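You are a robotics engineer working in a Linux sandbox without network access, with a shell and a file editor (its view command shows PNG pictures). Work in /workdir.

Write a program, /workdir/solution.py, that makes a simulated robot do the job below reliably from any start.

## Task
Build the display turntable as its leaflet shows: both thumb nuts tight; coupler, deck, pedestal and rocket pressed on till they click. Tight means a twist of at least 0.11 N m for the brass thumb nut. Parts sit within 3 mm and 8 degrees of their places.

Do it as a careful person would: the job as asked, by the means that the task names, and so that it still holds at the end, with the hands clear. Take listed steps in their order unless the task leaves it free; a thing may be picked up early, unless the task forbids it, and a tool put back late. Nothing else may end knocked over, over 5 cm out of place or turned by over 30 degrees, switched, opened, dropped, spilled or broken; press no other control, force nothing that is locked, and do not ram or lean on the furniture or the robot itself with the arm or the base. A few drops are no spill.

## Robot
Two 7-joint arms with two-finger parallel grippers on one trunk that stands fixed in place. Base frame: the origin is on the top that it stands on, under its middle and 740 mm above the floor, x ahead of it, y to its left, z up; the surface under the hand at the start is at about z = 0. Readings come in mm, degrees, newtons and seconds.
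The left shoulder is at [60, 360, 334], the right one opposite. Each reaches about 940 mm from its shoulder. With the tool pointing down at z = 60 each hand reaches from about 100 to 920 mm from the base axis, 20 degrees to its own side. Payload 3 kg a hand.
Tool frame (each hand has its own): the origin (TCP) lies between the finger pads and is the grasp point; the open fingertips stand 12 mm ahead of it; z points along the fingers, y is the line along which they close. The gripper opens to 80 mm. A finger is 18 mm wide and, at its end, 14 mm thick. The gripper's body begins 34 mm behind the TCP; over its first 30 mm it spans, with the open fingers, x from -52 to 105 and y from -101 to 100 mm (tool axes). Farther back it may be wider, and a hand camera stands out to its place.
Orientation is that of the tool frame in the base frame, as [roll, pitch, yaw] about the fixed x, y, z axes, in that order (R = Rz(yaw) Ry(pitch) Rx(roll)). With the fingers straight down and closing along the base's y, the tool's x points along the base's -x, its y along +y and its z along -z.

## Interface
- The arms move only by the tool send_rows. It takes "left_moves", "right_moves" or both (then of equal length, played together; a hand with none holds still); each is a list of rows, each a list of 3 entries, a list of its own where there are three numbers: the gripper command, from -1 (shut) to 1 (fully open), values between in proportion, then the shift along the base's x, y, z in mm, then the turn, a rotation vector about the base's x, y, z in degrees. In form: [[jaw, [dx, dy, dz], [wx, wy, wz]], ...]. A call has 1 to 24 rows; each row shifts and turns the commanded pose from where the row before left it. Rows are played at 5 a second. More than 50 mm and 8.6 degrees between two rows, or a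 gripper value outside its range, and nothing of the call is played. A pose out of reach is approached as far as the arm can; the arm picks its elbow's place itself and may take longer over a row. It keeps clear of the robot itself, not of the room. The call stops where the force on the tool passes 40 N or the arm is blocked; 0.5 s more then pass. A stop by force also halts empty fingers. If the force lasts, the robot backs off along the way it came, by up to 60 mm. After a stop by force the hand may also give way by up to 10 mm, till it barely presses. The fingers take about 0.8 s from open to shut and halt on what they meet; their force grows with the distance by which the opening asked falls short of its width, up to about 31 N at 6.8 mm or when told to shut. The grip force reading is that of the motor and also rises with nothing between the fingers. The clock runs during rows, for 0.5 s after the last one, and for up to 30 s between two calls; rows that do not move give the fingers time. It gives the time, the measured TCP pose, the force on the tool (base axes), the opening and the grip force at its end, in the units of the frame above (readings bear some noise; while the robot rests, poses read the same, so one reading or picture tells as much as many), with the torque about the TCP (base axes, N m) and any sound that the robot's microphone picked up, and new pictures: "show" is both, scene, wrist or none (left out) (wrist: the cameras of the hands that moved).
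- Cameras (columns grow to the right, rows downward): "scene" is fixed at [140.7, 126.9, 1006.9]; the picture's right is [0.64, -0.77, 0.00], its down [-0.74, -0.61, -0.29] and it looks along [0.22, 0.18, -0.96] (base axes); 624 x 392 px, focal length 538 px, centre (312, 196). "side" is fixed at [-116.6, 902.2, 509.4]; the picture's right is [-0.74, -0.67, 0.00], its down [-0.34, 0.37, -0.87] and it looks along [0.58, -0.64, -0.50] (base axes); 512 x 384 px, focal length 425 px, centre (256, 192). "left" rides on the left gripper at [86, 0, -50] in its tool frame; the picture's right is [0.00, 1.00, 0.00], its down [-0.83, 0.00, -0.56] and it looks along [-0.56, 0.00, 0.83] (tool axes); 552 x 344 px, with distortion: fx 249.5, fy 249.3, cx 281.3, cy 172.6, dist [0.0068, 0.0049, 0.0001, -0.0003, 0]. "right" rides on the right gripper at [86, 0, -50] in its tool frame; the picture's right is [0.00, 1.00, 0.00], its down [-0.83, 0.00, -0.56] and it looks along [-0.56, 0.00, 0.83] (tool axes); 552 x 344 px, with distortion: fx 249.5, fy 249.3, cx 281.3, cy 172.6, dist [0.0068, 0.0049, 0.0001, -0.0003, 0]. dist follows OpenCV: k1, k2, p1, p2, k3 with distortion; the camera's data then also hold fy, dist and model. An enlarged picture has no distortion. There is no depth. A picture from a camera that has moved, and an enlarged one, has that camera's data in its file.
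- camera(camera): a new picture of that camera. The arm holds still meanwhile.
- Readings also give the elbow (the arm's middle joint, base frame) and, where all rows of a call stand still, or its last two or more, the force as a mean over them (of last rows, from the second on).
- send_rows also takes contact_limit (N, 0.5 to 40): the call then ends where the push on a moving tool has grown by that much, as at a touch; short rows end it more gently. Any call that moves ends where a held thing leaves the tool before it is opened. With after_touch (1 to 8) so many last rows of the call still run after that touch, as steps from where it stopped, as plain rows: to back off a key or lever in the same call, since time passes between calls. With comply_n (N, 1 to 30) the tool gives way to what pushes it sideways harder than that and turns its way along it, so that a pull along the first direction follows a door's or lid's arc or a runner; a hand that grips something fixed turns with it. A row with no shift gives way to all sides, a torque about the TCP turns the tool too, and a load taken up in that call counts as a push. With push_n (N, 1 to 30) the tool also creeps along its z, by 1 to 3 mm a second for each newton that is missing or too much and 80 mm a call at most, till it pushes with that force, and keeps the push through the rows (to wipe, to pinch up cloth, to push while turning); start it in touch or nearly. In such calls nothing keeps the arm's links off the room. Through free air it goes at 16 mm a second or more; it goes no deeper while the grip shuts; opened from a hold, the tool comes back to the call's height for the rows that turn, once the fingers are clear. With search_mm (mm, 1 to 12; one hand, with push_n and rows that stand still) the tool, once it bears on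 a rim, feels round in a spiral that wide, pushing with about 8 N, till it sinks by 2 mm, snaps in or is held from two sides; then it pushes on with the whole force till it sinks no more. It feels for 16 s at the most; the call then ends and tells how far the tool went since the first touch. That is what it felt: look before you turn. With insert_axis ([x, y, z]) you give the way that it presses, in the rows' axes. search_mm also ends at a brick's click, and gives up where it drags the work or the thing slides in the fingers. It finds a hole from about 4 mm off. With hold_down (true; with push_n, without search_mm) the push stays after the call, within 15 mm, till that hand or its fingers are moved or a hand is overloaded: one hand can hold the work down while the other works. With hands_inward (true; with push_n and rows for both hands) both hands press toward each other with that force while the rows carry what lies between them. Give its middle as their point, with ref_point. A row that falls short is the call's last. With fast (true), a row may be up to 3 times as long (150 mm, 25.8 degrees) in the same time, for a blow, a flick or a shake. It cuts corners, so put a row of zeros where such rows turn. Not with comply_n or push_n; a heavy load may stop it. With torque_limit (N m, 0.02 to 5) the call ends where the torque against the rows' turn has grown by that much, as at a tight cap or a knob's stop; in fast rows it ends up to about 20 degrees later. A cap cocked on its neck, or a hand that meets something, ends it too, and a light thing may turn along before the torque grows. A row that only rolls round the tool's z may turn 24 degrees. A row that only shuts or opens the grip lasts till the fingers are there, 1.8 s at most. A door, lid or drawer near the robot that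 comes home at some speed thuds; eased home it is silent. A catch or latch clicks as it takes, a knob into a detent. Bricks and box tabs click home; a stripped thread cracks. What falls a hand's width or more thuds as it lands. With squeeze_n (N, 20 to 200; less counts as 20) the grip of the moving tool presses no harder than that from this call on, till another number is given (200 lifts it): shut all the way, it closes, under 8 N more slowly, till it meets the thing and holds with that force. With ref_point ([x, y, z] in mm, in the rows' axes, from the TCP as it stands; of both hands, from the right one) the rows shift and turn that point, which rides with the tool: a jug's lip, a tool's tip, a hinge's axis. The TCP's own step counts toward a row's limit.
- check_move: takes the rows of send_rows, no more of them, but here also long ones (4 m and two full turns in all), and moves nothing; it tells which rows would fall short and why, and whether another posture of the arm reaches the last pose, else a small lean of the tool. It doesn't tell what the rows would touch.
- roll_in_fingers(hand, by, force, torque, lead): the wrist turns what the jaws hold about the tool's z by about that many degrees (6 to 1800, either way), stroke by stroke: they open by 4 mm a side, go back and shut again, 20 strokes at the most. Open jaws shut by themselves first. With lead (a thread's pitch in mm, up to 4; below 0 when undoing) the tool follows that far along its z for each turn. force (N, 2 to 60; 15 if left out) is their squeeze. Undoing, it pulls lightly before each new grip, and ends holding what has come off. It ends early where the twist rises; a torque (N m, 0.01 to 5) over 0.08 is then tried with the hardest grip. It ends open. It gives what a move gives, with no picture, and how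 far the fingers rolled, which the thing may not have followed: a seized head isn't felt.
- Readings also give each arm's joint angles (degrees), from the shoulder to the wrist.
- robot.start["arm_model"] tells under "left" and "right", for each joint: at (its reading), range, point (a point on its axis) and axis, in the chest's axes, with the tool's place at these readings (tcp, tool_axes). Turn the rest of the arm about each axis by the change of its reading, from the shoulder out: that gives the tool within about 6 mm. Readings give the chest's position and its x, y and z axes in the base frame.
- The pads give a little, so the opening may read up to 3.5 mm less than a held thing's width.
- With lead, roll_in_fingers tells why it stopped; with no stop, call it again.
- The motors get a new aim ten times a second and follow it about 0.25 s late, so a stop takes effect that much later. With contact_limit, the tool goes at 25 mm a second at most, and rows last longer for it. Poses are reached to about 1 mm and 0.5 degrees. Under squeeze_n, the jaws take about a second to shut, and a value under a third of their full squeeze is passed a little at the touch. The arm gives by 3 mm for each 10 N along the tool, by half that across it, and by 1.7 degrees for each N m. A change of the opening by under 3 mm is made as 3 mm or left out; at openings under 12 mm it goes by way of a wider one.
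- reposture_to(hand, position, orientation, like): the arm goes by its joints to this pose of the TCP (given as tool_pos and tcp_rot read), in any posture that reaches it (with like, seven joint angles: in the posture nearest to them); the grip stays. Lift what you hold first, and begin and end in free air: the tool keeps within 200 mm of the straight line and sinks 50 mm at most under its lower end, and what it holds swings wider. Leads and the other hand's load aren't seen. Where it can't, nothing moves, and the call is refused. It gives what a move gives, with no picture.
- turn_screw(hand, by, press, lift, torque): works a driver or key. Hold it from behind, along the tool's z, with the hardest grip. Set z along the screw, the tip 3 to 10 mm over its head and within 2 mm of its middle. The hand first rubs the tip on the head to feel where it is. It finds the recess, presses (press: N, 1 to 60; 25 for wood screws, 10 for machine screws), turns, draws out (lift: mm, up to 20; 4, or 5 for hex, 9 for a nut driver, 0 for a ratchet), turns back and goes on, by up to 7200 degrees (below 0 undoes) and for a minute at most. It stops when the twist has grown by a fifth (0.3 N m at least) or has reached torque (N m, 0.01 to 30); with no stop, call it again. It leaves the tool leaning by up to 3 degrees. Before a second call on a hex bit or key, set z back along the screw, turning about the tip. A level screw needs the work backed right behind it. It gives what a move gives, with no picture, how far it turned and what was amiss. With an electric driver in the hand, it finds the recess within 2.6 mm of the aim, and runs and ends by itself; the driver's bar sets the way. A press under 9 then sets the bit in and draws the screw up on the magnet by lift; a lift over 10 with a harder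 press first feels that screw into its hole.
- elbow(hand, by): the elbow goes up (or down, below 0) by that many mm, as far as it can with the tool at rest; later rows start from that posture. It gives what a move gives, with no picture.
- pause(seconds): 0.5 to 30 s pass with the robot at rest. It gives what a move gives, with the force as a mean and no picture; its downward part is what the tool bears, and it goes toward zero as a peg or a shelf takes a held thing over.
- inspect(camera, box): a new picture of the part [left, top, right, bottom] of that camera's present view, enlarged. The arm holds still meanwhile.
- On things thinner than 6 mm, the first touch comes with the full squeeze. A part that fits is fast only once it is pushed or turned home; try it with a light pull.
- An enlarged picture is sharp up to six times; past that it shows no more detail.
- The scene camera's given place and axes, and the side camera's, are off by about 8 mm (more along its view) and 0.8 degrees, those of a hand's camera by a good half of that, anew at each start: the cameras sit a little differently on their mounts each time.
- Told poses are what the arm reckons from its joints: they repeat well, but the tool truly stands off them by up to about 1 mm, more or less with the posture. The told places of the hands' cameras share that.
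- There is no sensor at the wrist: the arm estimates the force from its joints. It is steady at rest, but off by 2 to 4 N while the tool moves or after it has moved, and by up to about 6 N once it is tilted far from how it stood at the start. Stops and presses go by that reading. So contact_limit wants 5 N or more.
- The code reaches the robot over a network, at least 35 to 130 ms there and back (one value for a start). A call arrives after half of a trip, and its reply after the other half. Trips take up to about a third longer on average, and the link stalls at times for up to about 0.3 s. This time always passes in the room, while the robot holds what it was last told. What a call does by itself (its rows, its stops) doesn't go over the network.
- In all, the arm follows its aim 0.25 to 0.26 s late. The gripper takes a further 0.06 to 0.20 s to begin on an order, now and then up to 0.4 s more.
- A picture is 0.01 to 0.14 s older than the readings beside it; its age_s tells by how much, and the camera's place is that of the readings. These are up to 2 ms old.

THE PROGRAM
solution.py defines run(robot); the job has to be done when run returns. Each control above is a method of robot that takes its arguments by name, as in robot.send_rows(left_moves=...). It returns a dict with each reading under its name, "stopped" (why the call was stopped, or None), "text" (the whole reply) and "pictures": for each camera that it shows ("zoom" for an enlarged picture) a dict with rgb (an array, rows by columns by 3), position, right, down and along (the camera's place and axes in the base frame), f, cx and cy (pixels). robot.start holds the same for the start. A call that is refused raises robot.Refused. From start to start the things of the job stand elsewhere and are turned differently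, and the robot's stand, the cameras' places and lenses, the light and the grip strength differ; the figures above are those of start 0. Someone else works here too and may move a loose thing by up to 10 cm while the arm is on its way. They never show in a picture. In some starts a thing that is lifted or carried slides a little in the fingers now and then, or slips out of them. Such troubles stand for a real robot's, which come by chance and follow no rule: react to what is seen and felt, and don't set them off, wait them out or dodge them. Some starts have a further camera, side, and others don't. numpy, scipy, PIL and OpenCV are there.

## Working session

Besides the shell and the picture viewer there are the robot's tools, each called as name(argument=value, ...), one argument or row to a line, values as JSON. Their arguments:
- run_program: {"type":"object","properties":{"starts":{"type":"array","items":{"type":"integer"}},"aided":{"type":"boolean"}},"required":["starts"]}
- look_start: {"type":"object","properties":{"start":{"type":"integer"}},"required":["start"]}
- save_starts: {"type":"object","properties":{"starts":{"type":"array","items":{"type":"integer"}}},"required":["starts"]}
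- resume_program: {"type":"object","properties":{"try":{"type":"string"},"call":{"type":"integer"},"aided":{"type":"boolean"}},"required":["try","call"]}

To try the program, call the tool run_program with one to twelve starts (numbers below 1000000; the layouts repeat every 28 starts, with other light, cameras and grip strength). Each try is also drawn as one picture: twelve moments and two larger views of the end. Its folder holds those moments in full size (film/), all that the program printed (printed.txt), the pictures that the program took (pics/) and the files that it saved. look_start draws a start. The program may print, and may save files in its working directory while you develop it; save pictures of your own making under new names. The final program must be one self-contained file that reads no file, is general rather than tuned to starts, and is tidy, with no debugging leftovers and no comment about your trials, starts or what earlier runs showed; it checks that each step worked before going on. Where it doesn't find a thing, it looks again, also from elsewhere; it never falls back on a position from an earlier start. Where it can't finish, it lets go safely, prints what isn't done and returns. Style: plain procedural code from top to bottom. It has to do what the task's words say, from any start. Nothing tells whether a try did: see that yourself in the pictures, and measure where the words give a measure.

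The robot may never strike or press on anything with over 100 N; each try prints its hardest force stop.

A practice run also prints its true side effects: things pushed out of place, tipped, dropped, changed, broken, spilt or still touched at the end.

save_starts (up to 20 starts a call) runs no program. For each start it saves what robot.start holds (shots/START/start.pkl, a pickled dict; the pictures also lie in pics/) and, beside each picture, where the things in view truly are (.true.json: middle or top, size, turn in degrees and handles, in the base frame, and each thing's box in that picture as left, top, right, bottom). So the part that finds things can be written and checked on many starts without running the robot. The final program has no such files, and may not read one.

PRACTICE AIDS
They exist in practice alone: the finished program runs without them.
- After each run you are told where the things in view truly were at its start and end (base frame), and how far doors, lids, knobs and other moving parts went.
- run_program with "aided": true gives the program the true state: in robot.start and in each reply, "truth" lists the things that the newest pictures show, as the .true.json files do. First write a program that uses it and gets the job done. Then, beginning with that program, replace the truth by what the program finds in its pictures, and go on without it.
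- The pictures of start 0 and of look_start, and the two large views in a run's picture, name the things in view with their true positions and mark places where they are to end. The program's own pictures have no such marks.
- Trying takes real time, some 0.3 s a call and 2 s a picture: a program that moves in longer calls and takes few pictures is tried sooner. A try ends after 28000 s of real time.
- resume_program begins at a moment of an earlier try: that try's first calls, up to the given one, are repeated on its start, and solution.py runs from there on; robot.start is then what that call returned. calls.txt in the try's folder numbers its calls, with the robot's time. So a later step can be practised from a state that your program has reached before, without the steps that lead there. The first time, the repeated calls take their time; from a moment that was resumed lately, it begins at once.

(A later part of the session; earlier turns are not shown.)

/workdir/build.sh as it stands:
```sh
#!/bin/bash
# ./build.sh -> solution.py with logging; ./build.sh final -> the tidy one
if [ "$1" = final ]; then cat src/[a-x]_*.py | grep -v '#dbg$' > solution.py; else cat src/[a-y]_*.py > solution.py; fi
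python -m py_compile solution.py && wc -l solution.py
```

```bash
cd /workdir && cat src/i_looking.py src/y_debug.py
```

```text
# ---------------------------------------------------------------- looking with the left hand's camera

# Where the camera stands to look over the whole top; each search goes on to the next list.
STATIONS = [[(370, y, 470) for y in (660, 420, 180, -60)], [(440, y, 430) for y in (-120, 90, 300, 510, 720)],
            [(330, y, 520) for y in (760, 530, 280, 40)]]
SURVEY_BOXES = [(138, 0, 414, 184), (138, 160, 414, 344)]
FINGER_BOX, FINGER_OPENING = (120, 170, 440, 344), 50


def take_view(cell, box=None):
    """A picture from the hand at rest: of this part of what its camera sees, or of all."""
    if not cell.at_rest:
        call(cell, "pause", seconds=0.5)
    box = [int(side) for side in ((0, 0, *cell.lens.size) if box is None else box)]
    picture, tool = call(cell, "inspect", camera="left", box=box)["pictures"]["zoom"], tool_now(cell)
    screens = [(finger_shape(cell.now["left_opening"]), tool)] + ([(cell.held.shape, tool @ cell.held.hold)] if cell.held else [])
    return SimpleNamespace(
        tool=tool, camera=tool @ cell.mount, f=picture["f"], centre=np.array([picture["cx"], picture["cy"]]) - 0.5, screens=screens,
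        size=np.array(picture["rgb"].shape[1::-1]), image=cv2.GaussianBlur(np.float32(picture["rgb"]), (0, 0), 0.8) * cell.gains)


def close_view(cell, point, radius):
    """An enlarged picture of what lies within this radius of the point."""
    lens, seen = cell.lens, moved(inv(tool_now(cell) @ cell.mount), point)
    depth = max(seen[2], 40)
    half = lens.size / 2 * np.clip(2 * radius * lens.f / depth / lens.size[1], 1 / 6, 1)
    middle = np.clip(seen[:2] / depth * lens.f + lens.centre, half, lens.size - half)
    return take_view(cell, np.r_[middle - half, middle + half])


def point_camera(cell, target, distance, pitch=10, yaw=0):
    """Bring the camera this far from the target, with the hand as near to this yaw as the arm allows."""
    around, options = surroundings(cell), []
    for turn, flatter, farther in product(range(-150, 181, 30), (0, 20), (0, 60)):
        pose = pointing_down(STILL, yaw + turn, pitch - flatter)
        pose[:3, 3] = target - moved(pose @ cell.mount, (distance + farther) * UP)
        joints = postures(pose)
        if len(joints):
            cost = posture_cost(joints, arm_room(joints, around, True, load_points(cell)), around)
            options.append(SimpleNamespace(cost=cost.min() + abs(turn) + 2 * flatter + farther, joints=joints[cost.argmin()]))
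    if not cheapest(options):
        raise RuntimeError("the camera can't be brought to where it would see")
    travel(cell, cheapest(options).joints)


def go_to_station(cell, station):
    point_camera(cell, station * (1 - UP), station[2], pitch=34)


def survey(cell):
    """Pictures of the whole top, from other places than the last time."""
    views, cell.surveys = [], cell.surveys + 1
    for station in STATIONS[(cell.surveys - 1) % len(STATIONS)]:
        go_to_station(cell, station)
        if not cell.held:
            set_jaws(cell, WIDE_OPEN)
        views += [take_view(cell, box) for box in SURVEY_BOXES]
    for view in views:
        read_colours(view)
    return views


def finger_marks(opening):
    """The lines on the fingers that face the camera: each tip, and both borders of the light side."""
    lines = [((3, 10.8), (8.5, 10.8)), ((9.55, 7), (9.55, -5)), ((14.35, 6), (14.35, -4))]
    marks = [(np.array([(8.75, side * (opening / 2 + y), z) for y, z in line]), np.array([1.0, 0, 0])) for line in lines for side in (1, -1)]
    return make_shape([(None, box((0, 1), (0, 1), (-101, -100)))], marks, 0.4)


def find_fingers(view, opening):
    """How far the dark fingertips stand, in the view, from where the camera's mount puts them."""
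    dark_then_light = ([((y, 9.9), (y, 11.9)) for y in np.linspace(3, 8.5, 6)] + [((8.8, z), (10.3, z)) for z in np.linspace(-5, 7, 6)]
                       + [((6, z), (13, z)) for z in (-4, 1, 6)])
    steps, brightness, score = np.arange(-14, 14.1, 0.5), np.log(view.image.mean(2) + 6), 0
    shifts = box(steps, steps, steps)
    for pair, side in product(dark_then_light, (1, -1)):
        pixels = [project(view, moved(view.tool, shifts + (8.75, side * (opening / 2 + y), z))) for y, z in pair]
        dark, light = (brightness[tuple(np.int32(np.clip(each + 0.5, 0, view.size - 1)).T[::-1])] for each in pixels)
        score = score + np.clip(light - dark, -0.6, 0.6)
    return shifts[score.argmax()]


def calibrate_on_fingers(cell, view, shift=STILL):
    """Correct the camera's mount so that the fingers are seen where they are; gives how well they match."""
    view.camera, view.screens = view.tool @ cell.mount, []
    pose, share = fit([view], finger_marks(cell.now["left_opening"]), view.tool @ frame(shift), np.array([1.5, 1.5, 1.5, 0, 0, 0.7]), 1.2,
                      view.tool[:3, :3], STILL)
    log("fingers", vec(inv(view.tool) @ pose), share); shot("fingers", view, [(finger_marks(cell.now["left_opening"]), pose)])  #dbg
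    if share > 0.4:
        cell.mount = inv(pose) @ view.camera
    return share


def prepare_camera(cell):
    """Set the camera's colours by the wooden top, and its place on the hand by the fingers."""
    for station in (STATIONS[0][2], STATIONS[0][1], STATIONS[1][2]):
        go_to_station(cell, station)
        set_jaws(cell, FINGER_OPENING)
        cell.gains = cell.gains * white_balance([take_view(cell)])
        view = take_view(cell, FINGER_BOX)
        if calibrate_on_fingers(cell, view, find_fingers(view, cell.now["left_opening"])) > 0.4:
            cell.calibrated = True
            return
    raise RuntimeError("the hand's camera doesn't show the fingers")


def level_camera(cell):
    """Turn the camera's mount till the plinth, seen from close by, lies level."""
    view = close_view(cell, moved(cell.plinth.pose, TOP * UP), 110)
    set_jaws(cell, FINGER_OPENING)
    fingers = take_view(cell, FINGER_BOX)
    for _ in range(2):
        view.camera = view.tool @ cell.mount
        pose, share = fit([view], cell.plinth.shape, cell.plinth.pose, np.array([6, 6, 3, 1, 1, 2]), 6)
        eye, tilt = view.camera[:3, 3], np.degrees(cross(pose[:3, 2], UP))
        log("level", vec(pose), share)  #dbg
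        if share < 0.5 or norm(tilt) > 2:
            raise RuntimeError("the plinth doesn't show clearly")
        levelling = frame(eye, tilt) @ frame(-eye)
        cell.mount, cell.plinth.pose = inv(view.tool) @ levelling @ view.camera, levelling @ pose
        calibrate_on_fingers(cell, fingers)


def find_plinth(cell, views):
    """Find the plinth in the survey, then look closely for its exact pose and for which way round it stands."""
    plinth, before = cell.plinth, cell.plinth.pose
    for found in detect(views, {"plinth": plinth.shape})[:2]:
        plinth.pose = found.pose
        point_camera(cell, moved(plinth.pose, TOP * UP), 270)
        view = take_view(cell)
        plinth.pose = fit([view], plinth.shape, plinth.pose, np.array([6, 6, 3, 0, 0, 3]), 10)[0]
        view = close_view(cell, moved(plinth.pose, TOP * UP), 110)
        fits = [fit([view], plinth.shape, plinth.pose @ spin(turn), np.array([2, 2, 2, 0.5, 0.5, 1]), 3) for turn in (0, 90, 180, 270)]
        pose, share = max(fits, key=lambda entry: entry[1] - apart(entry[0], before)[1] / 9000)
        plinth.pose = frame(turn=np.degrees(cross(pose[:3, 2], UP))) @ pose
        plinth.pose[:3, 3] = pose[:3, 3]
        log("plinth", vec(plinth.pose), [round(s, 2) for _, s in fits], true_of(cell, plinth)); shot("plinth", view, [(plinth.shape, pose)])  #dbg
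        if share > 0.45:
            return
    plinth.pose = before
    raise RuntimeError("the plinth is not to be seen")


def track_plinth(cell):
    """Bring the plinth's pose up to date from where the hand is; tells whether it was seen about where it had been."""
    plinth, view = cell.plinth, take_view(cell)
    pose, share = fit([view], plinth.shape, plinth.pose, np.array([4, 4, 0.7, 0, 0, 3]), 6)
    log("track", vec(pose), round(share, 2), true_of(cell, plinth)); shot("track", view, [(plinth.shape, pose)])  #dbg
    if share > 0.4:
        plinth.pose = pose
    return share > 0.4


def refresh(cell, views):
    """Bring what is known of the loose things up to date with these views."""
    for thing in [thing for thing in cell.things if thing.name not in ("plinth", "leaflet")]:
        showing = [view for view in views if in_sight(view, thing, cell.things)]
        if showing:
            seen = judged(showing, thing)
            thing.pose, thing.sureness = seen.pose, seen.sureness
            log_thing("lost" if seen.sureness < 0.2 else "kept", cell, thing)  #dbg
    cell.things = [thing for thing in cell.things if thing.sureness > 0.2]
    wanted = [step.name for step in cell.steps if not step.turns]
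    for names in ({"rack"} | {"deck"} & set(wanted), set(wanted) - {"deck"}):
        for thing in detect(views, {name: SHAPES[name] for name in sorted(names)}, cell.things):
            if thing.sureness > 0.35 or sum(other.name == thing.name for other in cell.things) < wanted.count(thing.name):
                cell.things.append(thing)
                log_thing("new", cell, thing)  #dbg


def take_stock(cell, views):
    """Work out from a survey where everything stands, and where the top is bare."""
    for view in views:
        view.camera = view.tool @ cell.mount
    cell.things = [cell.plinth] + (find_leaflets(views, cell.plinth.pose[0, 3] + 90) or [t for t in cell.things if t.name == "leaflet"])
    log("leaflets", [vec(t.pose) for t in cell.things[1:]])  #dbg
    refresh(cell, views)
    cell.wood, cell.stale = np.float32(bare_wood(views, GROUND)), False
    log_missing(cell)  #dbg


def look_over(cell):
    views = survey(cell)
    find_plinth(cell, views)
    if cell.first_place is None:
        level_camera(cell)
        cell.first_place = cell.plinth.pose
    take_stock(cell, views)


def open_wide(cell):
    """Take empty fingers out of the camera's way, if there is room."""
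    if not cell.held and hand_room(surroundings(cell).points, cell.aim, WIDE_OPEN) > 4:
        set_jaws(cell, WIDE_OPEN)


def look_around(cell):
    """See what lies under the hand."""
    open_wide(cell)
    view = take_view(cell)
    read_colours(view)
    refresh(cell, [view])
    shot("around", view, [(t.shape, t.pose) for t in cell.things])  #dbg


def measure_hold(cell):
    """See how the part really sits in the fingers; tells whether it was seen there."""
    part = cell.held
    view = close_view(cell, moved(tool_now(cell) @ part.hold, part.shape.middle), 1.2 * part.shape.radius)
    view.screens, pads = view.screens[:1], moved(inv(part.hold), PAD * UP)
    loose, grooved = np.array([2, 0.3, 2, 0.7, 4, 1.5]), np.array([0.4, 0.3, 2, 0.4, 0.7, 3 if KINDS[part.name].symmetry else 0])

    def fitted(slide, spread):
        return fit([view], part.shape, view.tool @ slide @ part.hold, spread, 2.5, view.tool[:3, :3], pads)

    pose, share = fitted(np.eye(4), loose if part.grip.closing or slant_of(part.hold) > 5 else grooved)
    if share < 0.55:
        slides = [frame((x, 0, z + PAD), (0, turn, 0)) @ frame(-PAD * UP) for x, z, turn in product((0, 4, -4), (0, 4, 8, -3), (0, 12, -12))]
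        other, best = max((fitted(slide, loose) for slide in slides), key=lambda entry: entry[1])
        pose, share = (other, best) if best > share + 0.08 else (pose, share)
    log("hold", part.name, vec(inv(view.tool) @ pose @ inv(part.hold)), round(share, 2)); shot("hold", view, [(part.shape, pose)])  #dbg
    if share > 0.3:
        part.hold = inv(view.tool) @ pose
    return share > 0.3


def sharpen_on(cell, seat, radius):
    """Shift the plinth's pose till what lies round this seat matches exactly."""
    plinth = cell.plinth
    view = close_view(cell, moved(plinth.pose @ seat, STILL), radius)
    pose, share = fit([view], plinth.shape, plinth.pose, np.array([0.7, 0.7, 0, 0, 0, 0]), 1.5)
    log("sharpen", (pose - plinth.pose)[:3, 3], round(share, 2)); shot("sharpen", view, [(plinth.shape, pose), *view.screens[1:]])  #dbg
    if share > 0.4:
        plinth.pose = pose


def seen_on_seat(cell, name, seat, heights):
    """The pose of a part on or above its seat, or None if it isn't to be seen there from any side."""
    shape, plinth, tracked = SHAPES[name], cell.plinth, True
    under = joined([(SHAPES["plinth"], np.eye(4))] + [(SHAPES[other], at) for other, at in cell.built if at is not seat])
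    middle, spread = shape.middle + np.mean(heights) * UP, np.array([0.4, 0.4, 2, 0, 0, 4 if KINDS[name].symmetry else 0])
    for yaw in (None, 0, 90, -90):
        if yaw is not None:
            leave(cell)
            if not tracked:
                look_over(cell)
            point_camera(cell, moved(plinth.pose @ seat, middle), 220, yaw=yaw)
        tracked = track_plinth(cell)
        if tracked:
            view = close_view(cell, moved(plinth.pose @ seat, middle), 1.2 * shape.radius + 0.5 * max(heights))
            fits = [fit([view], shape, raised(plinth.pose @ seat, height), spread, 2, screens=[(under, plinth.pose)]) for height in heights]
            pose, share = max(fits, key=lambda entry: entry[1])
            log("seen", name, vec(inv(plinth.pose @ seat) @ pose), [round(s, 2) for _, s in fits], true_of(cell, thing_at(name, pose))); shot("seen", view, [(shape, pose)], [(under, plinth.pose)])  #dbg
            if share > 0.4:
                return pose
    return None


import time as _time, pickle as _pickle, os as _os
np.set_printoptions(precision=2, suppress=True, linewidth=250)
_D = SimpleNamespace(log=None, n=0, truth=[], calls=0, t0=_time.time())
def vec(T): return np.r_[T[:3, 3], turn_of(T)]
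def log(*a):
    if _D.log is None: _D.log = open('log.txt', 'w')
    print(*a, file=_D.log, flush=True)
def log_call(cell, control, arguments, reply):
    _D.calls += 1
    if reply.get('truth') and reply.get('pictures'): _D.truth = reply['truth']; _D.all = getattr(_D, 'all', {}); _D.all.update({(t['name'], tuple(t['centre'])): t for t in reply['truth']})
    if control in ('pause', 'inspect'): return
    n = cell.now; opts = {k: v for k, v in arguments.items() if k in ('contact_limit', 'push_n', 'search_mm', 'by')}
    extra = '; '.join(l[:170] for l in reply['text'].split('\n') if not l.startswith(('left_', 'right_', 'chest', 'time', 'left j', 'right j')))
    like = f" dq {np.abs(np.array(arguments['like']) - n['left_joint angles']).max():.0f} dp {np.array(n['left_tool_pos']) - arguments['position']}" if 'like' in arguments else ''
    log(f"  #{_D.calls} t{n['time']} r{_time.time() - _D.t0:.0f} {control[:4]}{len(arguments.get('left_moves', ''))}{opts or ''} {n['left_tool_pos']} {n['left_tcp_rot']} F{n['left_ft_force']} w{n['left_opening']} g{n['left_grip_force']}{like} {extra}")
def true_of(cell, thing):
    m = middle_of(thing); c = [(norm(m[:2] - t['centre'][:2]), k) for k, t in enumerate(_D.truth) if t['name'].endswith(thing.name)]
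    if not c: return 'T?'
    t = _D.truth[min(c)[1]]
    return f"T{t['centre']} y{t.get('yaw')} t{t.get('tilt')} d{min(c)[0]:.1f}"
def log_thing(what, cell, thing):
    if what == 'kept': return
    log(what, thing.name, middle_of(thing), f"lean {lean_of(thing.pose):.0f} yaw {np.degrees(np.arctan2(thing.pose[1, 1], thing.pose[0, 1])) - 90:.0f} sure {thing.sureness:.2f}", true_of(cell, thing) if what[:4] != 'plan' else '')
def log_missing(cell):
    log('stock', sorted(f"{t.name}:{t.sureness:.2f}" for t in cell.things))
def shot(name, view, items, screens=()):
    _D.n += 1
    im = np.uint8(np.clip(view.image, 0, 255))[:, :, ::-1].copy()
    for m, T in items:
        for a in outline(view, m, T, screens)[1]: im[int(a[1] + 0.5), int(a[0] + 0.5)] = (255, 0, 255)
    cv2.imwrite(f'dbg_{_D.calls:04d}_{name}.jpg', im, [cv2.IMWRITE_JPEG_QUALITY, 88])
    if name in ('hold', 'seen', 'close', 'sharpen'):
        _pickle.dump(dict(view={k: v for k, v in vars(view).items() if k in ('tool', 'camera', 'f', 'centre', 'size')}, poses=[T for _, T in items], call=_D.calls), open(f'dbg_{_D.calls:04d}_{name}.pkl', 'wb'))
```

```bash
cd /workdir && cat src/e_search.py src/c_vision.py
```

```text
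# ---------------------------------------------------------------- finding things by colour and outline

WOOD = np.array([170.0, 150.0, 112.0])
# Each colour as (log red/green, log blue/green, log brightness), less that of the wooden top: mean and spread.
COLOURS = {
    "wood": ((0, 0, -0.1), (0.025, 0.04, 0.35)), "card": ((0.08, -0.08, -0.1), (0.02, 0.03, 0.25)),
    "brass": ((0.1, -0.45, -0.25), (0.07, 0.14, 0.45)), "black": ((-0.1, 0.21, -0.8), (0.05, 0.08, 0.33)),
    "white": ((-0.125, 0.23, 0.42), (0.035, 0.05, 0.25)), "teal": ((-0.25, 0.23, 0.05), (0.07, 0.06, 0.35)),
    "blue": ((-0.35, 0.68, -0.6), (0.16, 0.18, 0.4)), "red": ((0.7, 0.15, -0.7), (0.28, 0.14, 0.45)),
    "steel": ((-0.12, 0.23, -0.05), (0.06, 0.08, 0.14)),
}
CELL = 4
GROUND = np.stack(np.meshgrid(np.arange(0, 760, CELL), np.arange(-600, 920, CELL), 0.0, indexing="ij"), -1)[:, :, 0]


def white_balance(views):
    """The gains for red, green and blue that give the wooden top in these views its usual colour."""
    spots, samples = box(np.arange(130, 470, 5), np.arange(-200, 480, 5), [0]), []
    for view in views:
        pixels = np.int32(project(view, spots))
        samples.append(view.image[tuple(pixels[((pixels >= 0) & (pixels < view.size)).all(1)].T[::-1])])
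    samples = np.vstack(samples) + 1
    tints = np.log(samples / samples[:, [1]])
    woody = np.ones(len(samples), bool)
    for limit in (0.15, 0.1, 0.07, 0.07):
        woody = norm(tints - np.median(tints[woody], axis=0), axis=1) < limit
    return np.float32(WOOD / np.median(samples[woody], axis=0))


def on_level(view, pixel, height):
    """The point at this height that the pixel shows."""
    ray = view.camera[:3, :3] @ np.r_[(pixel - view.centre) / view.f, 1]
    return view.camera[:3, 3] + ray * (height - view.camera[2, 3]) / min(ray[2], -0.1)


def pixels_per_mm(view):
    return view.f / norm(on_level(view, view.size / 2, 0) - view.camera[:3, 3])


def read_colours(view):
    """Give the view, for each colour, a map of how surely each pixel has it."""
    logs = np.log((view.image + 6) / (WOOD + 6))
    tint, brightness = logs[..., [0, 2]] - logs[..., [1]], logs[..., 1]
    is_wood = np.float32(norm(tint, axis=2) < 0.11)
    level = cv2.GaussianBlur(brightness * is_wood, (0, 0), 25) / (cv2.GaussianBlur(is_wood, (0, 0), 25) + 0.01)
    features = np.dstack([tint, brightness - level])
    odds = {name: (1 + (((features - mean) / spread) ** 2).sum(2) / 6) ** -4.5 / np.prod(spread)
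            for name, (mean, spread) in COLOURS.items()}
    total = sum(odds.values())
    view.colours = {name: np.float32(value / total) for name, value in odds.items()}
    for name in ("blue", "brass"):  # a long patch of these colours is a lead of another kit
        _, labels, patches, _ = cv2.connectedComponentsWithStats(np.uint8(view.colours[name] > 0.3))
        view.colours[name][(patches[:, 2:4].max(1)[labels] > 75 * pixels_per_mm(view)) & (labels > 0)] = 0
    view.clear = np.ones(is_wood.shape, np.float32)
    for shape, pose in view.screens:
        block_out(view, shape, pose)


def block_out(view, shape, pose):
    """Leave out of the search what this shape covers in the view."""
    view.clear[cv2.dilate(painted(view, shape, pose, [None, *COLOURS], view.size), np.ones((5, 5))) > 0] = 0


def bare_wood(views, spots):
    """For a grid of spots on the top: how surely some view shows bare wood there, or -1 where none sees it."""
    return np.max([cv2.remap(np.where(view.clear > 0, view.colours["wood"], -1), np.float32(project(view, spots)), None,
                             cv2.INTER_NEAREST, borderValue=-1) for view in views], axis=0)


def find_leaflets(views, behind):
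    """The leaning sheets farther off than `behind`: each hides a wide block of the top, with wood before and beside it."""
    wood = bare_wood(views, GROUND)
    deep, wide = 40 // CELL, 420 // CELL
    pattern = np.full((deep + 4, wide + 8), 3, np.float32)
    pattern[:4], pattern[4:, 4:-4] = 1, -0.8
    score = cv2.matchTemplate(np.where(wood < 0, 0, 2 * wood - 1), pattern / abs(pattern).sum(), cv2.TM_CCORR)
    score[:int(behind / CELL)] = 0
    leaflets = []
    while score.max() > 0.45:
        row, column = np.unravel_index(score.argmax(), score.shape)
        score[:, max(0, column - wide):column + wide] = 0
        pose = frame(GROUND[row + 4, column + 4] + (94, 208, 0), (0, 0, -90))
        leaflets.append(thing_at("leaflet", fit(views, SHAPES["leaflet"], pose, np.array([3, 3, 0, 0, 0, 3]), 8)[0]))
    return leaflets


def thing_at(name, pose, sureness=1.0, shape=None):
    return SimpleNamespace(name=name, shape=shape or SHAPES[name], tops=KINDS[name].tops, pose=pose, sureness=sureness)


def middle_of(thing):
    return moved(thing.pose, thing.shape.middle)


def window(image, corner, size):
    return cv2.warpAffine(image, np.float32([[1, 0, -corner[0]], [0, 1, -corner[1]]]), tuple(map(int, size)), flags=cv2.INTER_NEAREST)


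def match(view, shape, pose, colour, reach):
    """Slide the shape's coloured picture over the view. Gives the overlap (0 to 1) and the pose at the best place."""
    middle = moved(pose, shape.middle)
    scale = view.f / max(moved(inv(view.camera), middle)[2], 40)
    rim, reach = int(max(2, (2.5 + 0.04 * shape.radius) * scale)), int(reach * scale) + 1
    pixels = np.clip(project(view, moved(pose, shape.corners)), -reach - 150, view.size + reach + 150)
    corner = np.int32(pixels.min(0)) - rim - 1
    size = np.int32(pixels.max(0)) + rim + 2 - corner
    names = sorted({name for name, _ in shape.solids if name})
    canvas = painted(view, shape, pose, names, size, corner)
    clear = window(view.clear, corner - reach, size + 2 * reach)

    def total(name, mask):
        share = clear * window(view.colours[name], corner - reach, size + 2 * reach) if name else clear
        return cv2.matchTemplate(share, np.float32(mask), cv2.TM_CCORR)

    seen = total(None, canvas > 0)
    around = (cv2.dilate(canvas, cv2.getStructuringElement(cv2.MORPH_ELLIPSE, (2 * rim + 1,) * 2)) > 0) & (canvas == 0)
    common = sum(total(name, canvas == k + 1) for k, name in enumerate(names))
    least = (0.9 if shape.radius < 70 else 0.6) * np.count_nonzero(canvas)
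    overlap = common / (np.maximum(seen, least) + total(colour, around) + 1) * (seen > 0.8 * least)
    _, best, _, place = cv2.minMaxLoc(overlap)
    return best, frame(on_level(view, project(view, middle) + place - reach, middle[2]) - middle) @ pose


def settled(shape, pose, floor):
    return raised(pose, floor - moved(pose, shape.corners)[:, 2].min())


def ways_to_lie(name):
    """The poses in which the thing can rest, with its middle over the origin."""
    shape, known = SHAPES[name], KINDS[name]
    poses = []
    for tilt, roll in known.rests:
        span = 360 if tilt % 180 else 360 / known.symmetry if known.symmetry else 1
        for yaw in np.arange(0, span, np.clip(600 / shape.radius, 8, 20)):
            poses.append(settled(shape, spin(yaw) @ frame(turn=(0, tilt, 0)) @ spin(roll) @ frame(-shape.middle), 0))
    return poses


def floor_at(view, pixel, things):
    """The height of what a loose part seen at this pixel would rest on."""
    heights = [0.0]
    for thing in things:
        for half_x, half_y, height in thing.tops:
            x, y, _ = abs(moved(inv(thing.pose), on_level(view, pixel, thing.pose[2, 3] + height + 8)))
            if x < half_x and y < half_y:
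                heights.append(thing.pose[2, 3] + height)
    return max(heights)


def shrunk(view, scale):
    """The colour maps of the view at a smaller size."""
    small = {name: cv2.resize(image, None, fx=scale, fy=scale, interpolation=cv2.INTER_AREA)
             for name, image in [*view.colours.items(), (None, view.clear)]}
    return SimpleNamespace(camera=view.camera, f=view.f * scale, centre=(view.centre + 0.5) * scale - 0.5,
                           size=np.array(small[None].shape[::-1]), clear=small[None], colours=small)


def guesses(view, name, shape, supports):
    """The thing in those poses in which it would explain a patch of its colour in this view."""
    colour, poses = KINDS[name].colour, ways_to_lie(name)
    view = shrunk(view, min(1, 20 / (shape.radius * pixels_per_mm(view))))
    radius = shape.radius * pixels_per_mm(view)
    blurred = cv2.GaussianBlur(view.colours[colour] * view.clear, (0, 0), 0.25 * radius)
    peaks = (blurred >= cv2.dilate(blurred, np.ones((int(1.4 * radius) | 1,) * 2))) & (blurred > 0.15)
    for pixel in np.argwhere(peaks)[np.argsort(-blurred[peaks])][:14, ::-1]:
        floor, tries = floor_at(view, pixel, supports) * UP, []
        for pose in poses:
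            middle = moved(pose, shape.middle)
            pose = frame(on_level(view, pixel, (middle + floor)[2]) - middle) @ pose
            tries.append(match(view, shape, pose, colour, 0.8 * shape.radius))
        tries.sort(key=lambda entry: -entry[0])
        for overlap, pose in tries[:3]:
            if overlap > max(0.3, 0.9 * tries[0][0]):
                for reach in (0.3, 0.1):
                    pose = match(view, shape, pose, colour, reach * shape.radius)[1]
                yield thing_at(name, pose, overlap, shape)


def judged(views, thing):
    """The thing, fitted anew to the views that show it, with how sure that is (0 to 1)."""
    shape, known, middle = thing.shape, KINDS[thing.name], middle_of(thing)
    views = [view for view in views if (abs(project(view, middle) - view.size / 2) < view.size / 2).all()] or views
    turn = 8 if known.symmetry or abs(thing.pose[2, 2]) < 0.99 else 0
    pose, share = fit(views, shape, thing.pose, np.array([3, 3, 0, 0, 0, turn]), 2 + 0.04 * shape.radius)
    overlaps = [match(view, shape, pose, known.colour, 1)[0] for view in views]
    wood = bare_wood(views, ring(shape.radius + 6, 0, middle)[None])
    standing = 1 if moved(pose, shape.corners)[:, 2].min() > 3 else min(1, 4 * np.mean(wood > 0.5))
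    return changed(thing, pose=pose, share=share, sureness=standing * share * sum(overlaps) / max(1, np.count_nonzero(overlaps)))


def explained(view, thing, others):
    """Whether the others already account for most of the coloured patch where the thing is seen."""
    own, *taken = (painted(view, each.shape, each.pose, [KINDS[thing.name].colour], view.size) for each in [thing, *others])
    taken = cv2.dilate(np.max([0 * own, *taken], axis=0), np.ones((3, 3)))
    return taken[own > 0].sum() >= 0.55 * own.sum()


def near_enough(view, thing):
    """Whether the view is fine enough there to tell one thing from another."""
    return norm(middle_of(thing) - view.camera[:3, 3]) / view.f < max(1.5, thing.shape.radius / 30)


def detect(views, shapes, known=()):
    """The things of these kinds (name: shape) that the views show besides the known ones, the surest first."""
    found = [(judged([view], guess), view) for name, shape in shapes.items() for view in views
             for guess in guesses(view, name, shape, known) if near_enough(view, guess) and not explained(view, guess, known)]
    things = []
    for thing, view in sorted(found, key=lambda entry: -entry[0].sureness):
        if thing.sureness > 0.2 and not explained(view, thing, [*known, *things]):
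            things.append(judged(views, thing))
    return sorted([thing for thing in things if thing.sureness > 0.2], key=lambda thing: -thing.sureness)


def in_sight(view, thing, others):
    """Whether the view would show nearly all of the thing."""
    points = moved(thing.pose, thing.shape.corners)
    clear = cv2.remap(view.clear, np.float32(project(view, points))[None], None, cv2.INTER_NEAREST)[0] > 0
    for other in others:
        if other is not thing and clear.mean() > 0.85:
            clear &= ~hidden(other.shape, moved(inv(other.pose), points + 0.5 * UP), moved(inv(other.pose), view.camera[:3, 3]))
    return clear.mean() > 0.85 and near_enough(view, thing)

# ---------------------------------------------------------------- matching models to pictures

def project(view, points):
    seen = moved(inv(view.camera), points)
    return seen[..., :2] / np.maximum(seen[..., 2:], 1) * view.f + view.centre


def hidden(shape, points, eye):
    """Which points the shape hides from the eye; all in the shape's frame."""
    rays = eye - points
    points = points + 0.4 * unit(rays)
    covered = np.zeros(len(points), bool)
    for (_, corners), planes in zip(shape.solids, shape.planes):
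        middle = corners.mean(0)
        near = np.flatnonzero(norm(cross(middle - points, unit(rays)), axis=1) < norm(corners - middle, axis=1).max())
        slope = rays[near] @ planes[:, :3].T
        reach = -(points[near] @ planes[:, :3].T + planes[:, 3] + 0.03) / np.where(abs(slope) < 1e-9, 1e-9, slope)
        covered[near] |= np.where(slope < 0, reach, 0).max(1, initial=0) < np.where(slope >= 0, reach, 1).min(1, initial=1)
    return covered


def outline(view, shape, pose, screens=()):
    """The edge points of the shape that the view should show: their indices, pixels, normals and weights."""
    eye = moved(inv(pose), view.camera[:3, 3])
    front_1, front_2 = (((eye - shape.at) * normal).sum(1) > 0 for normal in (shape.normal_1, shape.normal_2))
    index = np.flatnonzero((front_1 != front_2) | (shape.sharp & front_1))
    pixels = project(view, moved(pose, shape.at[index]))
    index = index[((pixels > 4) & (pixels < view.size - 5)).all(1)]
    for screen, place in [(shape, pose), *view.screens, *screens]:
        index = index[~hidden(screen, moved(inv(place) @ pose, shape.at[index]), moved(inv(place), view.camera[:3, 3]))]
    pixels = project(view, moved(pose, shape.at[index]))
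    way = unit(project(view, moved(pose, shape.at[index] + 0.1 * shape.way[index])) - pixels)
    return index, pixels, way[:, ::-1] * [-1, 1], shape.length[index] * np.where((front_1 & front_2)[index], 0.4, 1)


def nearest_edges(view, pixels, normals, reach):
    """How far along its normal each pixel has a clear edge, and how clear that is (0 to 1)."""
    steps = np.arange(-reach - 1.5, reach + 1.6, 0.5)
    lines = pixels[:, None] + steps[None, :, None] * normals[:, None]
    beside = (normals[:, ::-1] * [1, -1])[:, None]
    colour = sum(cv2.remap(view.image, np.float32(lines + k * beside), None, cv2.INTER_LINEAR, borderMode=cv2.BORDER_REPLICATE)
                 for k in (-1.5, 0, 1.5)) / 3
    change, steps = norm(colour[:, 4:] - colour[:, :-4], axis=2), steps[3:-3]
    peak = (change[:, 1:-1] >= change[:, :-2]) & (change[:, 1:-1] > change[:, 2:])
    best = np.argmax(peak * np.sqrt(np.minimum(change[:, 1:-1], 60)) * np.exp(-0.7 * (steps / reach) ** 2), 1)
    each = np.arange(len(pixels))
    before, at, after = (change[each, best + k] for k in range(3))
    fine = 0.25 * np.clip((before - after) / np.minimum(before - 2 * at + after, -1e-6), -1, 1)
    return steps[best] + fine, np.clip((at - 3) / 12, 0, 1) * peak[each, best]


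def fit(views, shape, pose, spread, reach, axes=np.eye(3), about=None, screens=()):
    """Move the shape's outline onto the edges in the views; gives its pose and the share of the outline that matches.

    `spread` tells how far it is likely to be shifted along and turned round `axes`, at the model's point `about`.
    """
    pose, total, prior = pose.copy(), np.zeros(6), 1 / np.maximum(spread, 1e-3) ** 2
    for reach in np.geomspace(reach, 0.3, 6):
        pivot = moved(pose, shape.middle if about is None else about)
        rows, whole = [], 0
        for view in views:
            index, pixels, normals, weight = outline(view, shape, pose, screens)
            if len(index):
                points = moved(pose, shape.at[index])
                seen = moved(inv(view.camera), points)
                pixel_size = seen[:, 2] / view.f
                offset, clear = nearest_edges(view, pixels, normals, max(2, reach / np.median(pixel_size)))
                pull = np.c_[normals, -(normals * seen[:, :2]).sum(1) / seen[:, 2]] @ view.camera[:3, :3].T
                rows.append(np.c_[pull @ axes, np.radians(cross(points - pivot, pull)) @ axes, offset * pixel_size,
                                  clear * weight, pixel_size])
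                whole += weight.sum()
        if whole < 10:
            return pose, 0.0
        rows = np.vstack(rows)
        slopes, (offset, weight, pixel_size), step = rows[:, :6], rows[:, 6:].T, np.zeros(6)
        for share in (0.8, 0.5, 0.3, 0.25):
            scale = np.maximum(0.6 * pixel_size, reach * share)
            trust = 0.3 * weight / scale ** 2 / (1 + ((offset - slopes @ step) / scale) ** 2) ** 2
            step = np.linalg.solve(slopes.T @ (slopes * trust[:, None]) + np.diag(prior), slopes.T @ (trust * offset) - prior * total)
        total += step
        pose = frame(pivot + axes @ step[:3], axes @ step[3:]) @ frame(-pivot) @ pose
    return pose, float(weight[abs(offset - slopes @ step) < np.maximum(1.2 * pixel_size, 0.2)].sum() / whole)


def painted(view, shape, pose, colours, size, corner=(0, 0)):
    """A picture of the shape that holds, at each pixel, 1 + the place of its colour in `colours`."""
    canvas = np.zeros(size[::-1], np.uint8)
    solids = [(colour, moved(pose, points)) for colour, points in shape.solids if colour in colours]
    for colour, points in sorted(solids, key=lambda solid: solid[1][:, 2].mean()):
        hull = cv2.convexHull(np.int32((project(view, points) - corner) * 16))
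        cv2.fillConvexPoly(canvas, hull, colours.index(colour) + 1, cv2.LINE_8, 4)
    return canvas
```

```bash
cd /workdir && cat t15.py t26.py t27.py ed.py st.sh lg.sh shot.sh; cat src/b_shapes.py | head -60
```

```text
import json,os
from dev import *
globals().update(load(*'abcdefg'))
def layout(s):
    th={}
    for f in sorted(glob.glob(f'shots/{s}/pics/*.true.json')):
        for t in json.load(open(f))['things']: th[(t['name'],tuple(t['centre']))]=t
    out=[]
    for t in th.values():
        k=t['name'].split()[-1]
        if k not in SHAPES: continue
        if k=='leaflet': T=frame((*t['centre'][:2],0),(0,0,t['yaw']))
        else:
            T=frame(t['centre'],(0,0,t['yaw']))@frame(turn=(0,t['tilt'],0))@spin(45 if t['tilt']==95 else 0)@frame(-np.array([11 if k=='motor' else 0,0,t['size'][2]/2]))
            T=settled(SHAPES[k],T,7.8 if k=='spacer' and t['centre'][2]>15 else 0)
        out.append(thing_at(k,T))
    P=[t for t in out if t.name=='plinth'][0]
    if not any(t.name=='leaflet' for t in out): out.append(thing_at('leaflet',frame({1:(630,427,0),9:(582,393,0)}.get(s,(634,round((P.pose[1,3]-20)/50)*50+20,0)),(0,0,-90))))
    return out,P
def pitch(T): return np.degrees(np.arctan2(T[2,0],-T[2,2]))
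if __name__=='__main__':
  for s in map(int,sys.argv[1:]):
    things,P=layout(s); L=[t for t in things if t.name=='leaflet'][0]; t0=time.time()
    wood=np.float32((GROUND[...,1]<L.pose[1,3]+315)&(GROUND[...,0]<L.pose[0,3]-96)&(GROUND[...,1]>L.pose[1,3]-380)&(GROUND[...,0]>60))
    cell=SimpleNamespace(things=things,plinth=P,wood=wood,failed=[],refused=[np.full(7,999)],now={'left_joint angles':[0,0,0,120,0,60,0]}); out=[]
    for name,seat in [(q.name,q.seat) for q in leaflet_steps() if not q.turns]:
        c=[t for t in things if t.name==name]
        if not c: out.append(name[:3]+':absent'); continue
        th=c[0]; msg=name[:3]
        for k in range(4):
            g=plan_grasp(cell,th,seat)
            if not g: msg+=f':NOGRASP@{th.pose[0,3]:.0f},{th.pose[1,3]:.0f}'; break
            hold=hold_at(g.pose,g.grip,th); msg+=(f"<{g.grip.opening-g.grip.width:.0f},{g.grip.aside}>" if abs(g.grip.opening-g.grip.width-9)>.1 else ""); msg+=f":{g.cost:.0f}"+(f"p{pitch(g.pose):.0f}" if abs(pitch(g.pose))>1 else '')+('f' if abs(g.joints[4])>90 else '')
            if g.direct:
                m=plan_mount(cell,surroundings(cell,th),name,seat,hold,g.grip.release); seat=m.seat; msg+=(f'>f{m.cost:.0f}' if abs(m.joints[4])>90 else '')+(f">p{pitch(m.pose):.0f}" if abs(pitch(m.pose))>1 else ''); break
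            d=plan_set_down(cell,th,hold,g.grip.release,seat)
            if not d: msg+=':NOSPOT'; break
            msg+=f"(S p{pitch(d.pose):.0f} l{lean_of(d.pose@hold):.0f})"; th.pose=d.result
        th.pose=P.pose@seat; things.remove(th)
        if name=='nut':
            w=plan_strokes(cell,raised(th.pose,NUT_TIGHT-NUT_LOOSE)); msg+=f"[{w.sweep} c{w.cost:.0f}{'f'*int(abs(w.joints[4])>90)}]" if w else '[NOSWEEP]'; seat=raised(seat,NUT_TIGHT-NUT_LOOSE)
        P.shape=joined([(P.shape,np.eye(4)),(th.shape,seat)]); out.append(msg)
    print(s,f"{time.time()-t0:.0f}s r{norm(P.pose[:2,3]-SHOULDER[:2]):.0f}",*out,flush=True)
from t15 import *
import re
src=open('src/f_arm.py').read(); i=src.index('def arm_room'); j=src.index('def hand_room')
exec(src[i:j].replace('def arm_room','def arm_terms').replace('return np.min([np.minimum(joints','return np.array([np.minimum(joints').replace('], axis=0)','])'),globals())
NAMES='limit shoulder bar fixed wall lower obst refused'.split()
def mkcell(s):
    things,P=layout(s); L=[t for t in things if t.name=='leaflet'][0]
    wood=np.float32((GROUND[...,1]<L.pose[1,3]+315)&(GROUND[...,0]<L.pose[0,3]-96)&(GROUND[...,1]>L.pose[1,3]-380)&(GROUND[...,0]>60))
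    return SimpleNamespace(things=things,plinth=P,wood=wood,failed=[],refused=[np.full(7,999)],now={'left_joint angles':[0,0,0,120,0,60,0]})
def best(pose,around,trav=False):
    Q=postures(pose)
    if not len(Q): return 'none'
    T=arm_terms(Q,around,trav); k=T.min(0).argmax(); return f"{T[:,k].min():.0f}{NAMES[T[:,k].argmin()][:3]} {Q[k,2:6].round().astype(int).tolist()}"
def near(cell,name,at): return min((t for t in cell.things if t.name==name),key=lambda t:norm(middle_of(t)[:2]-at))
if __name__=='__main__':
    cell=mkcell(2); A=surroundings(cell)
    for yaw in range(0,360,30): print(yaw,*[best(pointing_down((247,304,z),yaw),A,t) for z,t in ((64,0),(109,0),(109,1))],sep=' | ')
    for s,name,at in ((15,'nut',(159,265)),(22,'post',(160,313)),(23,'rocket',(448,75))):
        cell=mkcell(s); t=near(cell,name,at); print(s,name,vec(t.pose),[(o.name,middle_of(o).round(),round(cKDTree(moved(o.pose,o.shape.skin)).query(moved(t.pose,t.shape.skin))[0].min())) for o in cell.things if o is not t and cKDTree(moved(o.pose,o.shape.skin)).query(moved(t.pose,t.shape.skin))[0].min()<70])
from t26 import *
def brute(s,name,at,before,heights,closings,opening,shorts=(0,4,7)):
    cell=mkcell(s); t=near(cell,name,at); cell.things=[o for o in cell.things if o.name not in before]; A=surroundings(cell,t); R=[]
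    for h,short,p,yaw in product(heights,shorts,range(-25,76,5),closings(t)):
        if short and abs(p)<30: continue
        pose=frame(moved(t.pose,(0,0,h)),(0,0,yaw))@frame((short*np.sign(p),0,0),(0,180+p,0))@frame((0,0,-PAD))
        if lowest_of_hand(pose)<1.8: continue
        H=moved(pose,HAND_BALLS[:,:3]); g=(norm(H[:,None]-FIXED_BALLS[:,:3],axis=2)-HAND_BALLS[:,3:]-FIXED_BALLS[:,3]).min()
        if g<-2: continue
        hr=hand_room(A.points,pose,opening,RISE)
        if hr<1.5: continue
        R.append((g,h,short,p,yaw,hr,pose))
    R.sort(key=lambda r:-r[0]); print(s,name,len(R))
    for r in R[:40:4]:
        w=way_down(r[-1],A); print('  ',np.round(r[:-1]),best(r[-1],A),'|',best(raised(r[-1],25),A),'|',best(raised(r[-1],45),A),'|',best(raised(r[-1],85),A),w and round(w.cost))
if __name__=='__main__':
  brute(15,'nut',(159,265),('spacer','motor'),(12.5,15.5,17),lambda t:range(0,360,6),24)
  brute(22,'post',(160,313),('spacer','motor','nut'),(21,26,30,33),lambda t:[178+90*k for k in range(4)],26)
  brute(1,'nut',(129,459),('spacer','motor'),(12.5,15.5,17),lambda t:range(0,360,6),24)
def sub(f,a,b,n=1):
    s=open(f).read(); assert s.count(a)>=1,(f,a); open(f,'w').write(s.replace(a,b) if n==0 else s.replace(a,b,n))
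def redef(f,name,new):
    "replace a top-level def"
    import re
    s=open(f).read(); m=re.search(r'^def '+name+r'\(.*?(?=^\S|\Z)',s[s.index('def '+name+'('):].replace('def '+name+'(','def '+name+'(',1),re.S|re.M)
    i=s.index('def '+name+'('); m=re.search(r'\n\n\n(?=\S)',s[i:]); j=i+m.start() if m else len(s.rstrip('\n'))
    open(f,'w').write(s[:i]+new.strip('\n')+s[j:] if new.strip() else s[:i].rstrip('\n')+s[j:])
#!/bin/bash
# st.sh RUN: per start: steps reached and troubles
for d in runs/$1_start*; do s=${d##*start}; echo -n "$s(L$((s%28))): "; awk '/^=====/{n=substr($2,1,3) ($3=="True"?"T":""); t=$4; if(!tr) k++; tr=0} /^TROUBLE/{sub(/TROUBLE /,""); printf "[%s L%d %s] ", n, NR, substr($0,1,70); tr=1} /^  #/{tt=$2; rr=$3} END{print "-> step",k,n,tt,rr}' $d/log.txt; tail -n 3 $d/printed.txt | grep -v "^Trouble\|is built" | cut -c1-150; done
#!/bin/bash
# lg.sh run start from to [width]: log between line numbers
sed -n $3,$4p runs/$1_start$2/log.txt | grep -v "off aim" | sed -E 's/ r[0-9]+ / /; s/\{.contact_limit.: ([0-9]+)\}/c\1/; s/\{.push_n.: ([0-9]+)\}/P\1/; s/.push_n.: /P/; s/, .search_mm.: /S/; s/, /,/g; s/ +/ /g; s/ dq [0-9] dp [^]]*\]//; s/\[ /[/g; s/array//g; s/stops so far: [0-9]+(,the hardest at [0-9]+ N)?;?//; s/hardest press of base,trunk or arm so far: [0-9]+ N;?//; s/\(left hand\): //; s/the force on the tool changed by as much as was asked.*/TOUCH/; s/; the commanded.*//; s/left hand out of reach,approached as far as the arm can/OOR/; s/the left tool went since the first touch/went/; s/(-?180\.0|-?179\.[0-9]),/D,/; s/ g[0-9.]+//; s/\.[0-9]+([],])/\1/g9' | cut -c1-${5:-170}
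#!/bin/bash
# shot.sh run start line: the dbg picture belonging to that log line
n=$(head -n $3 runs/$1_start$2/log.txt | grep "^  #" | tail -1 | sed -E 's/  #([0-9]+).*/\1/'); k=$(sed -n $3p runs/$1_start$2/log.txt | cut -d' ' -f1)
for f in runs/$1_start$2/dbg_*_$k.jpg; do c=$(basename $f | cut -c5-8); if [ $((10#$c)) -gt $n ]; then echo $f; break; fi; done

# ---------------------------------------------------------------- solid models

def box(xs, ys, zs):
    return np.array([[x, y, z] for x in xs for y in ys for z in zs], float)


def ring(radius, z, at=(0, 0)):
    count = int(np.clip(4 * np.ceil(2.6 * np.sqrt(radius)), 16, 96))
    angle = np.arange(count) * 2 * np.pi / count
    radius *= 2 / (1 + np.cos(np.pi / count))
    return np.c_[at[0] + radius * np.cos(angle), at[1] + radius * np.sin(angle), np.full(count, float(z))]


def lathe(profile, at=(0, 0)):
    widest = max(radius for radius, _ in profile)
    return np.vstack([(ring(widest, 0) * radius / widest) + [*at, z] for radius, z in profile])


def fourfold(colour, points, first=0):
    return [(colour, moved(spin(first + 90 * k), points)) for k in range(4)]


def inside(planes, points):
    return (points @ planes[:, :3].T + planes[:, 3]).max(1) < 0


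def edge_rows(a, b, normal_1, normal_2, step):
    """Points along an edge, each with the edge's way, its two face normals and its share of the length."""
    count = max(1, round(norm(b - a) / step))
    points = a + (np.arange(count)[:, None] + 0.5) / count * (b - a)
    return np.c_[points, np.tile([*unit(b - a), *normal_1, *normal_2, norm(b - a) / count], (count, 1))]


def make_shape(solids, marks=(), step=1.0):
    """A model from convex solids (colour, corners) and flat marks (corners, normal).

    A solid without a colour takes up room and hides things, but is not looked for in a picture.
    """
    hulls = [ConvexHull(points) for _, points in solids]
    planes = [np.unique(hull.equations.round(5), axis=0) for hull in hulls]
    edges, skin = [np.zeros((0, 13))], []
    for k, ((colour, points), hull) in enumerate(zip(solids, hulls)):
        normals, rows = hull.equations[:, :3], []
        for i, (corners, neighbours) in enumerate(zip(hull.simplices, hull.neighbors)):
            n = int(np.ptp(points[corners], axis=0).max() / (3 * step)) + 1
            skin.append(np.array([(a, b, n - a - b) for a in range(n + 1) for b in range(n + 1 - a)]) @ points[corners] / n)
            rows += [edge_rows(*points[np.delete(corners, c)], normals[i], normals[j], step)
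                     for c, j in enumerate(neighbours) if j > i and normals[i] @ normals[j] < 0.99999]
        rows = np.vstack(rows)
        for other in [planes[j] for j in range(len(solids)) if j != k and solids[j][0] == colour]:
            at, a, b = rows[:, :3], 0.3 * rows[:, 6:9], 0.3 * rows[:, 9:12]
            seam = (inside(other, at + a - b) | inside(other, at - a + b)) & ~inside(other, at + a + b)
            rows = rows[~seam]
        if colour:
            edges.append(rows)
    for points, normal in marks:
        edges += [edge_rows(a, b, normal, normal, step) for a, b in zip(points, np.roll(points, -1, 0))]
    edges, skin = np.vstack(edges), np.vstack(skin)
    bend = (edges[:, 6:9] * edges[:, 9:12]).sum(1)
```

```bash
cd /workdir && ./build.sh && for s in 112 116 117 118 119 122 123; do echo "== $s"; awk '/^=====/{n=$2; t=$3; if(n=="nut") printf "\n%s ", (t=="True"?"T":"m")} n=="nut" && /^track/{match($0,/ y-?[0-9.]+ /); p=substr($0,RSTART+2,RLENGTH-3)} n=="nut" && /^seen/{match($0,/T\[[^]]*\] y-?[0-9.]+ /); printf "%s P%s ", substr($0,RSTART,RLENGTH), p} n=="nut" && /roll/{match($0,/rolled[^;.]*/); printf "[%s%s] ", substr($0,RSTART+7,12), ($0 ~ /twist/?"STOP":"")}' runs/040_start$s/log.txt; echo; done 2>&1 | cut -c1-200; grep -h "search_mm" runs/040_start*/log.txt | sed -E 's/.*F(\[[^]]*\]).*went since the first touch: (\[[^]]*\]).*/\1 \2/' | cut -c1-80 | head -30; grep -h roll runs/040_start112/log.txt | head -3
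```

```text
1659 solution.py
== 112

m T[364.0, 246.0, 59.0] y-131.0  P-92.0 
m T[301.0, 248.0, 59.0] y134.0  P-92.0 
T 
T [ 96.0; strok] [ 96.0; strok] [ 12.0; strokSTOP] T[365.0, 248.0, 55.0] y-135.0  P-92.0 
T [ 96.0; strok] [ 96.0; strok] [ 11.0; strokSTOP] T[301.0, 249.0, 55.0] y124.0  P-92.0 
T [ 8.0; strokeSTOP] T[364.0, 246.0, 55.0] y-131.0  P-93.0 
T [ 2.0; strokeSTOP] T[301.0, 249.0, 55.0] y125.0  P-93.0 
== 116

m T[344.0, 239.0, 59.0] y-39.0  P-96.0 
m T[281.0, 246.0, 59.0] y-49.0  P-96.0 
T [ 96.0; strok] [ 63.0; strokSTOP] T[344.0, 239.0, 55.0] y-57.0  P-96.0 
T [ 96.0; strok] [ 62.0; strokSTOP] T[282.0, 246.0, 55.0] y-66.0  P-98.0 
T [ 1.0; strokeSTOP] T[344.0, 237.0, 55.0] y-63.0  P-98.0 
T [ 2.0; strokeSTOP] T[282.0, 246.0, 55.0] y-67.0  P-98.0 
== 117

m T[322.0, 106.0, 59.0] y25.0  P-90.0 
m T[256.0, 110.0, 59.0] y74.0  P-92.0 
T [ 96.0; strok] [ 96.0; strok] [ 22.0; strokSTOP] T[318.0, 109.0, 55.0] y10.0  P-92.0 
T [ 96.0; strok] [ 96.0; strok] [ 33.0; strokSTOP] T[254.0, 112.0, 55.0] y43.0  P-92.0 
T [ 1.0; strokeSTOP] T[317.0, 109.0, 55.0] y7.0  P-92.0 
T [ 2.0; strokeSTOP] T[254.0, 111.0, 55.0] y43.0  P-92.0 
== 118

m T[331.0, 104.0, 59.0] y-4.0  P-92.0 
m T[268.0, 105.0, 59.0] y147.0  P-91.0 
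T [ 96.0; strok] [ 63.0; strokSTOP] T[330.0, 104.0, 55.0] y-20.0  P-92.0 
T [ 96.0; strok] [ 96.0; strok] [ 2.0; strokeSTOP] T[268.0, 105.0, 55.0] y130.0  P-92.0 
T [ 2.0; strokeSTOP] T[331.0, 103.0, 55.0] y-24.0  P-92.0 
T [ 17.0; strokSTOP] T[268.0, 105.0, 55.0] y128.0  P-92.0 
== 119

m T[322.0, 106.0, 59.0] y-1.0  P-90.0 
m T[259.0, 107.0, 59.0] y-67.0  P-90.0 
T [ 110.0; stro] [ 37.0; strokSTOP] T[321.0, 106.0, 55.0] y-10.0  P-91.0 
T [ 96.0; strok] [ 96.0; strok] [ 9.0; strokeSTOP] T[258.0, 107.0, 55.0] y-87.0  P-92.0 
T [ 2.0; strokeSTOP] T[320.0, 105.0, 55.0] y-24.0  P-92.0 
T [ 0.0; strokeSTOP] T[258.0, 107.0, 55.0] y-93.0  P-92.0 
== 122

m T[372.0, 156.0, 59.0] y162.0  P-90.0 
m 
m 
m T[308.0, 156.0, 59.0] y89.0  P-90.0 
T [ 110.0; stro] [ 42.0; strokSTOP] T[371.0, 156.0, 55.0] y154.0  P-91.0 
T [ 96.0; strok] [ 96.0; strok] [ 63.0; strokSTOP] T[308.0, 157.0, 55.0] y29.0  P-126.0 
T 
T 
== 123

m T[249.0, 134.0, 59.0] y-139.0  P-180.0 
m 
m T[248.0, 197.0, 59.0] y-118.0  P-180.0 
T [ 96.0; strok] [ 96.0; strok] [ 48.0; strokSTOP] T[249.0, 134.0, 55.0] y-170.0  P172.0 
T [ 96.0; strok] [ 96.0; strok] [ 11.0; strokSTOP] T[257.0, 197.0, 55.0] y-145.0  P171.0 
T 
T 
[-0.9, -3.3, -0.1] [0.1, -0.2, 0.0]
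[-0.5, -1.9, -0.5] [-0.4, -0.1, -10.7]
[-1.2, -0.1, -0.7] [-2.5, 3.5, -3.0]
[-0.1, -1.0, 1.3] [0.1, 0.3, -8.0]
[-1.4, -1.4, 0.2] [-1.0, -0.5, -0.1]
[-1.0, -1.9, 0.1] [-1.9, 1.7, -9.0]
[-1.3, -1.9, 0.3] [-5.1, -3.2, 0.2]
[0.8, -0.1, 1.6] [-0.9, -0.1, -3.8]
[0.9, 5.8, 3.5] [-0.5, 1.8, 0.3]
[0.2, 0.2, 2.1] [-0.3, 0.4, -10.3]
[-1.8, 2.1, -0.8] [-1.8, 1.3, -4.0]
[2.1, -1.7, -6.0] [-3.3, 1.9, -9.6]
[-0.2, -1.1, -0.8] [0.0, 0.4, -0.2]
[-1.4, 5.0, 2.0] [-2.3, 2.3, -3.9]
[0.0, -0.5, 0.6] [-0.5, -0.9, 0.0]
[-0.5, 0.1, 2.9] [-2.5, 0.5, -0.3]
  #258 t433.0 r664 roll0{'by': 96} [363.4, 245.9, 63.7] [-179.9, 0.0, -71.8] F[0.2, 0.8, -0.5] w28.0 g0.2 fingers rolled: 96.0; strokes: 2
  #260 t443.7 r681 roll0{'by': 96} [364.5, 248.2, 64.5] [-179.9, 0.1, -72.4] F[0.3, -0.7, -0.6] w28.0 g0.0 fingers rolled: 96.0; strokes: 2
  #262 t460.2 r705 roll0{'by': 96} [364.2, 247.4, 64.3] [-179.9, -0.2, -0.7] F[-0.3, -0.5, 0.0] w28.0 g0.1 fingers rolled: 12.0; strokes: 2; stopped: the twist at the wrist rose to the torque asked for
```

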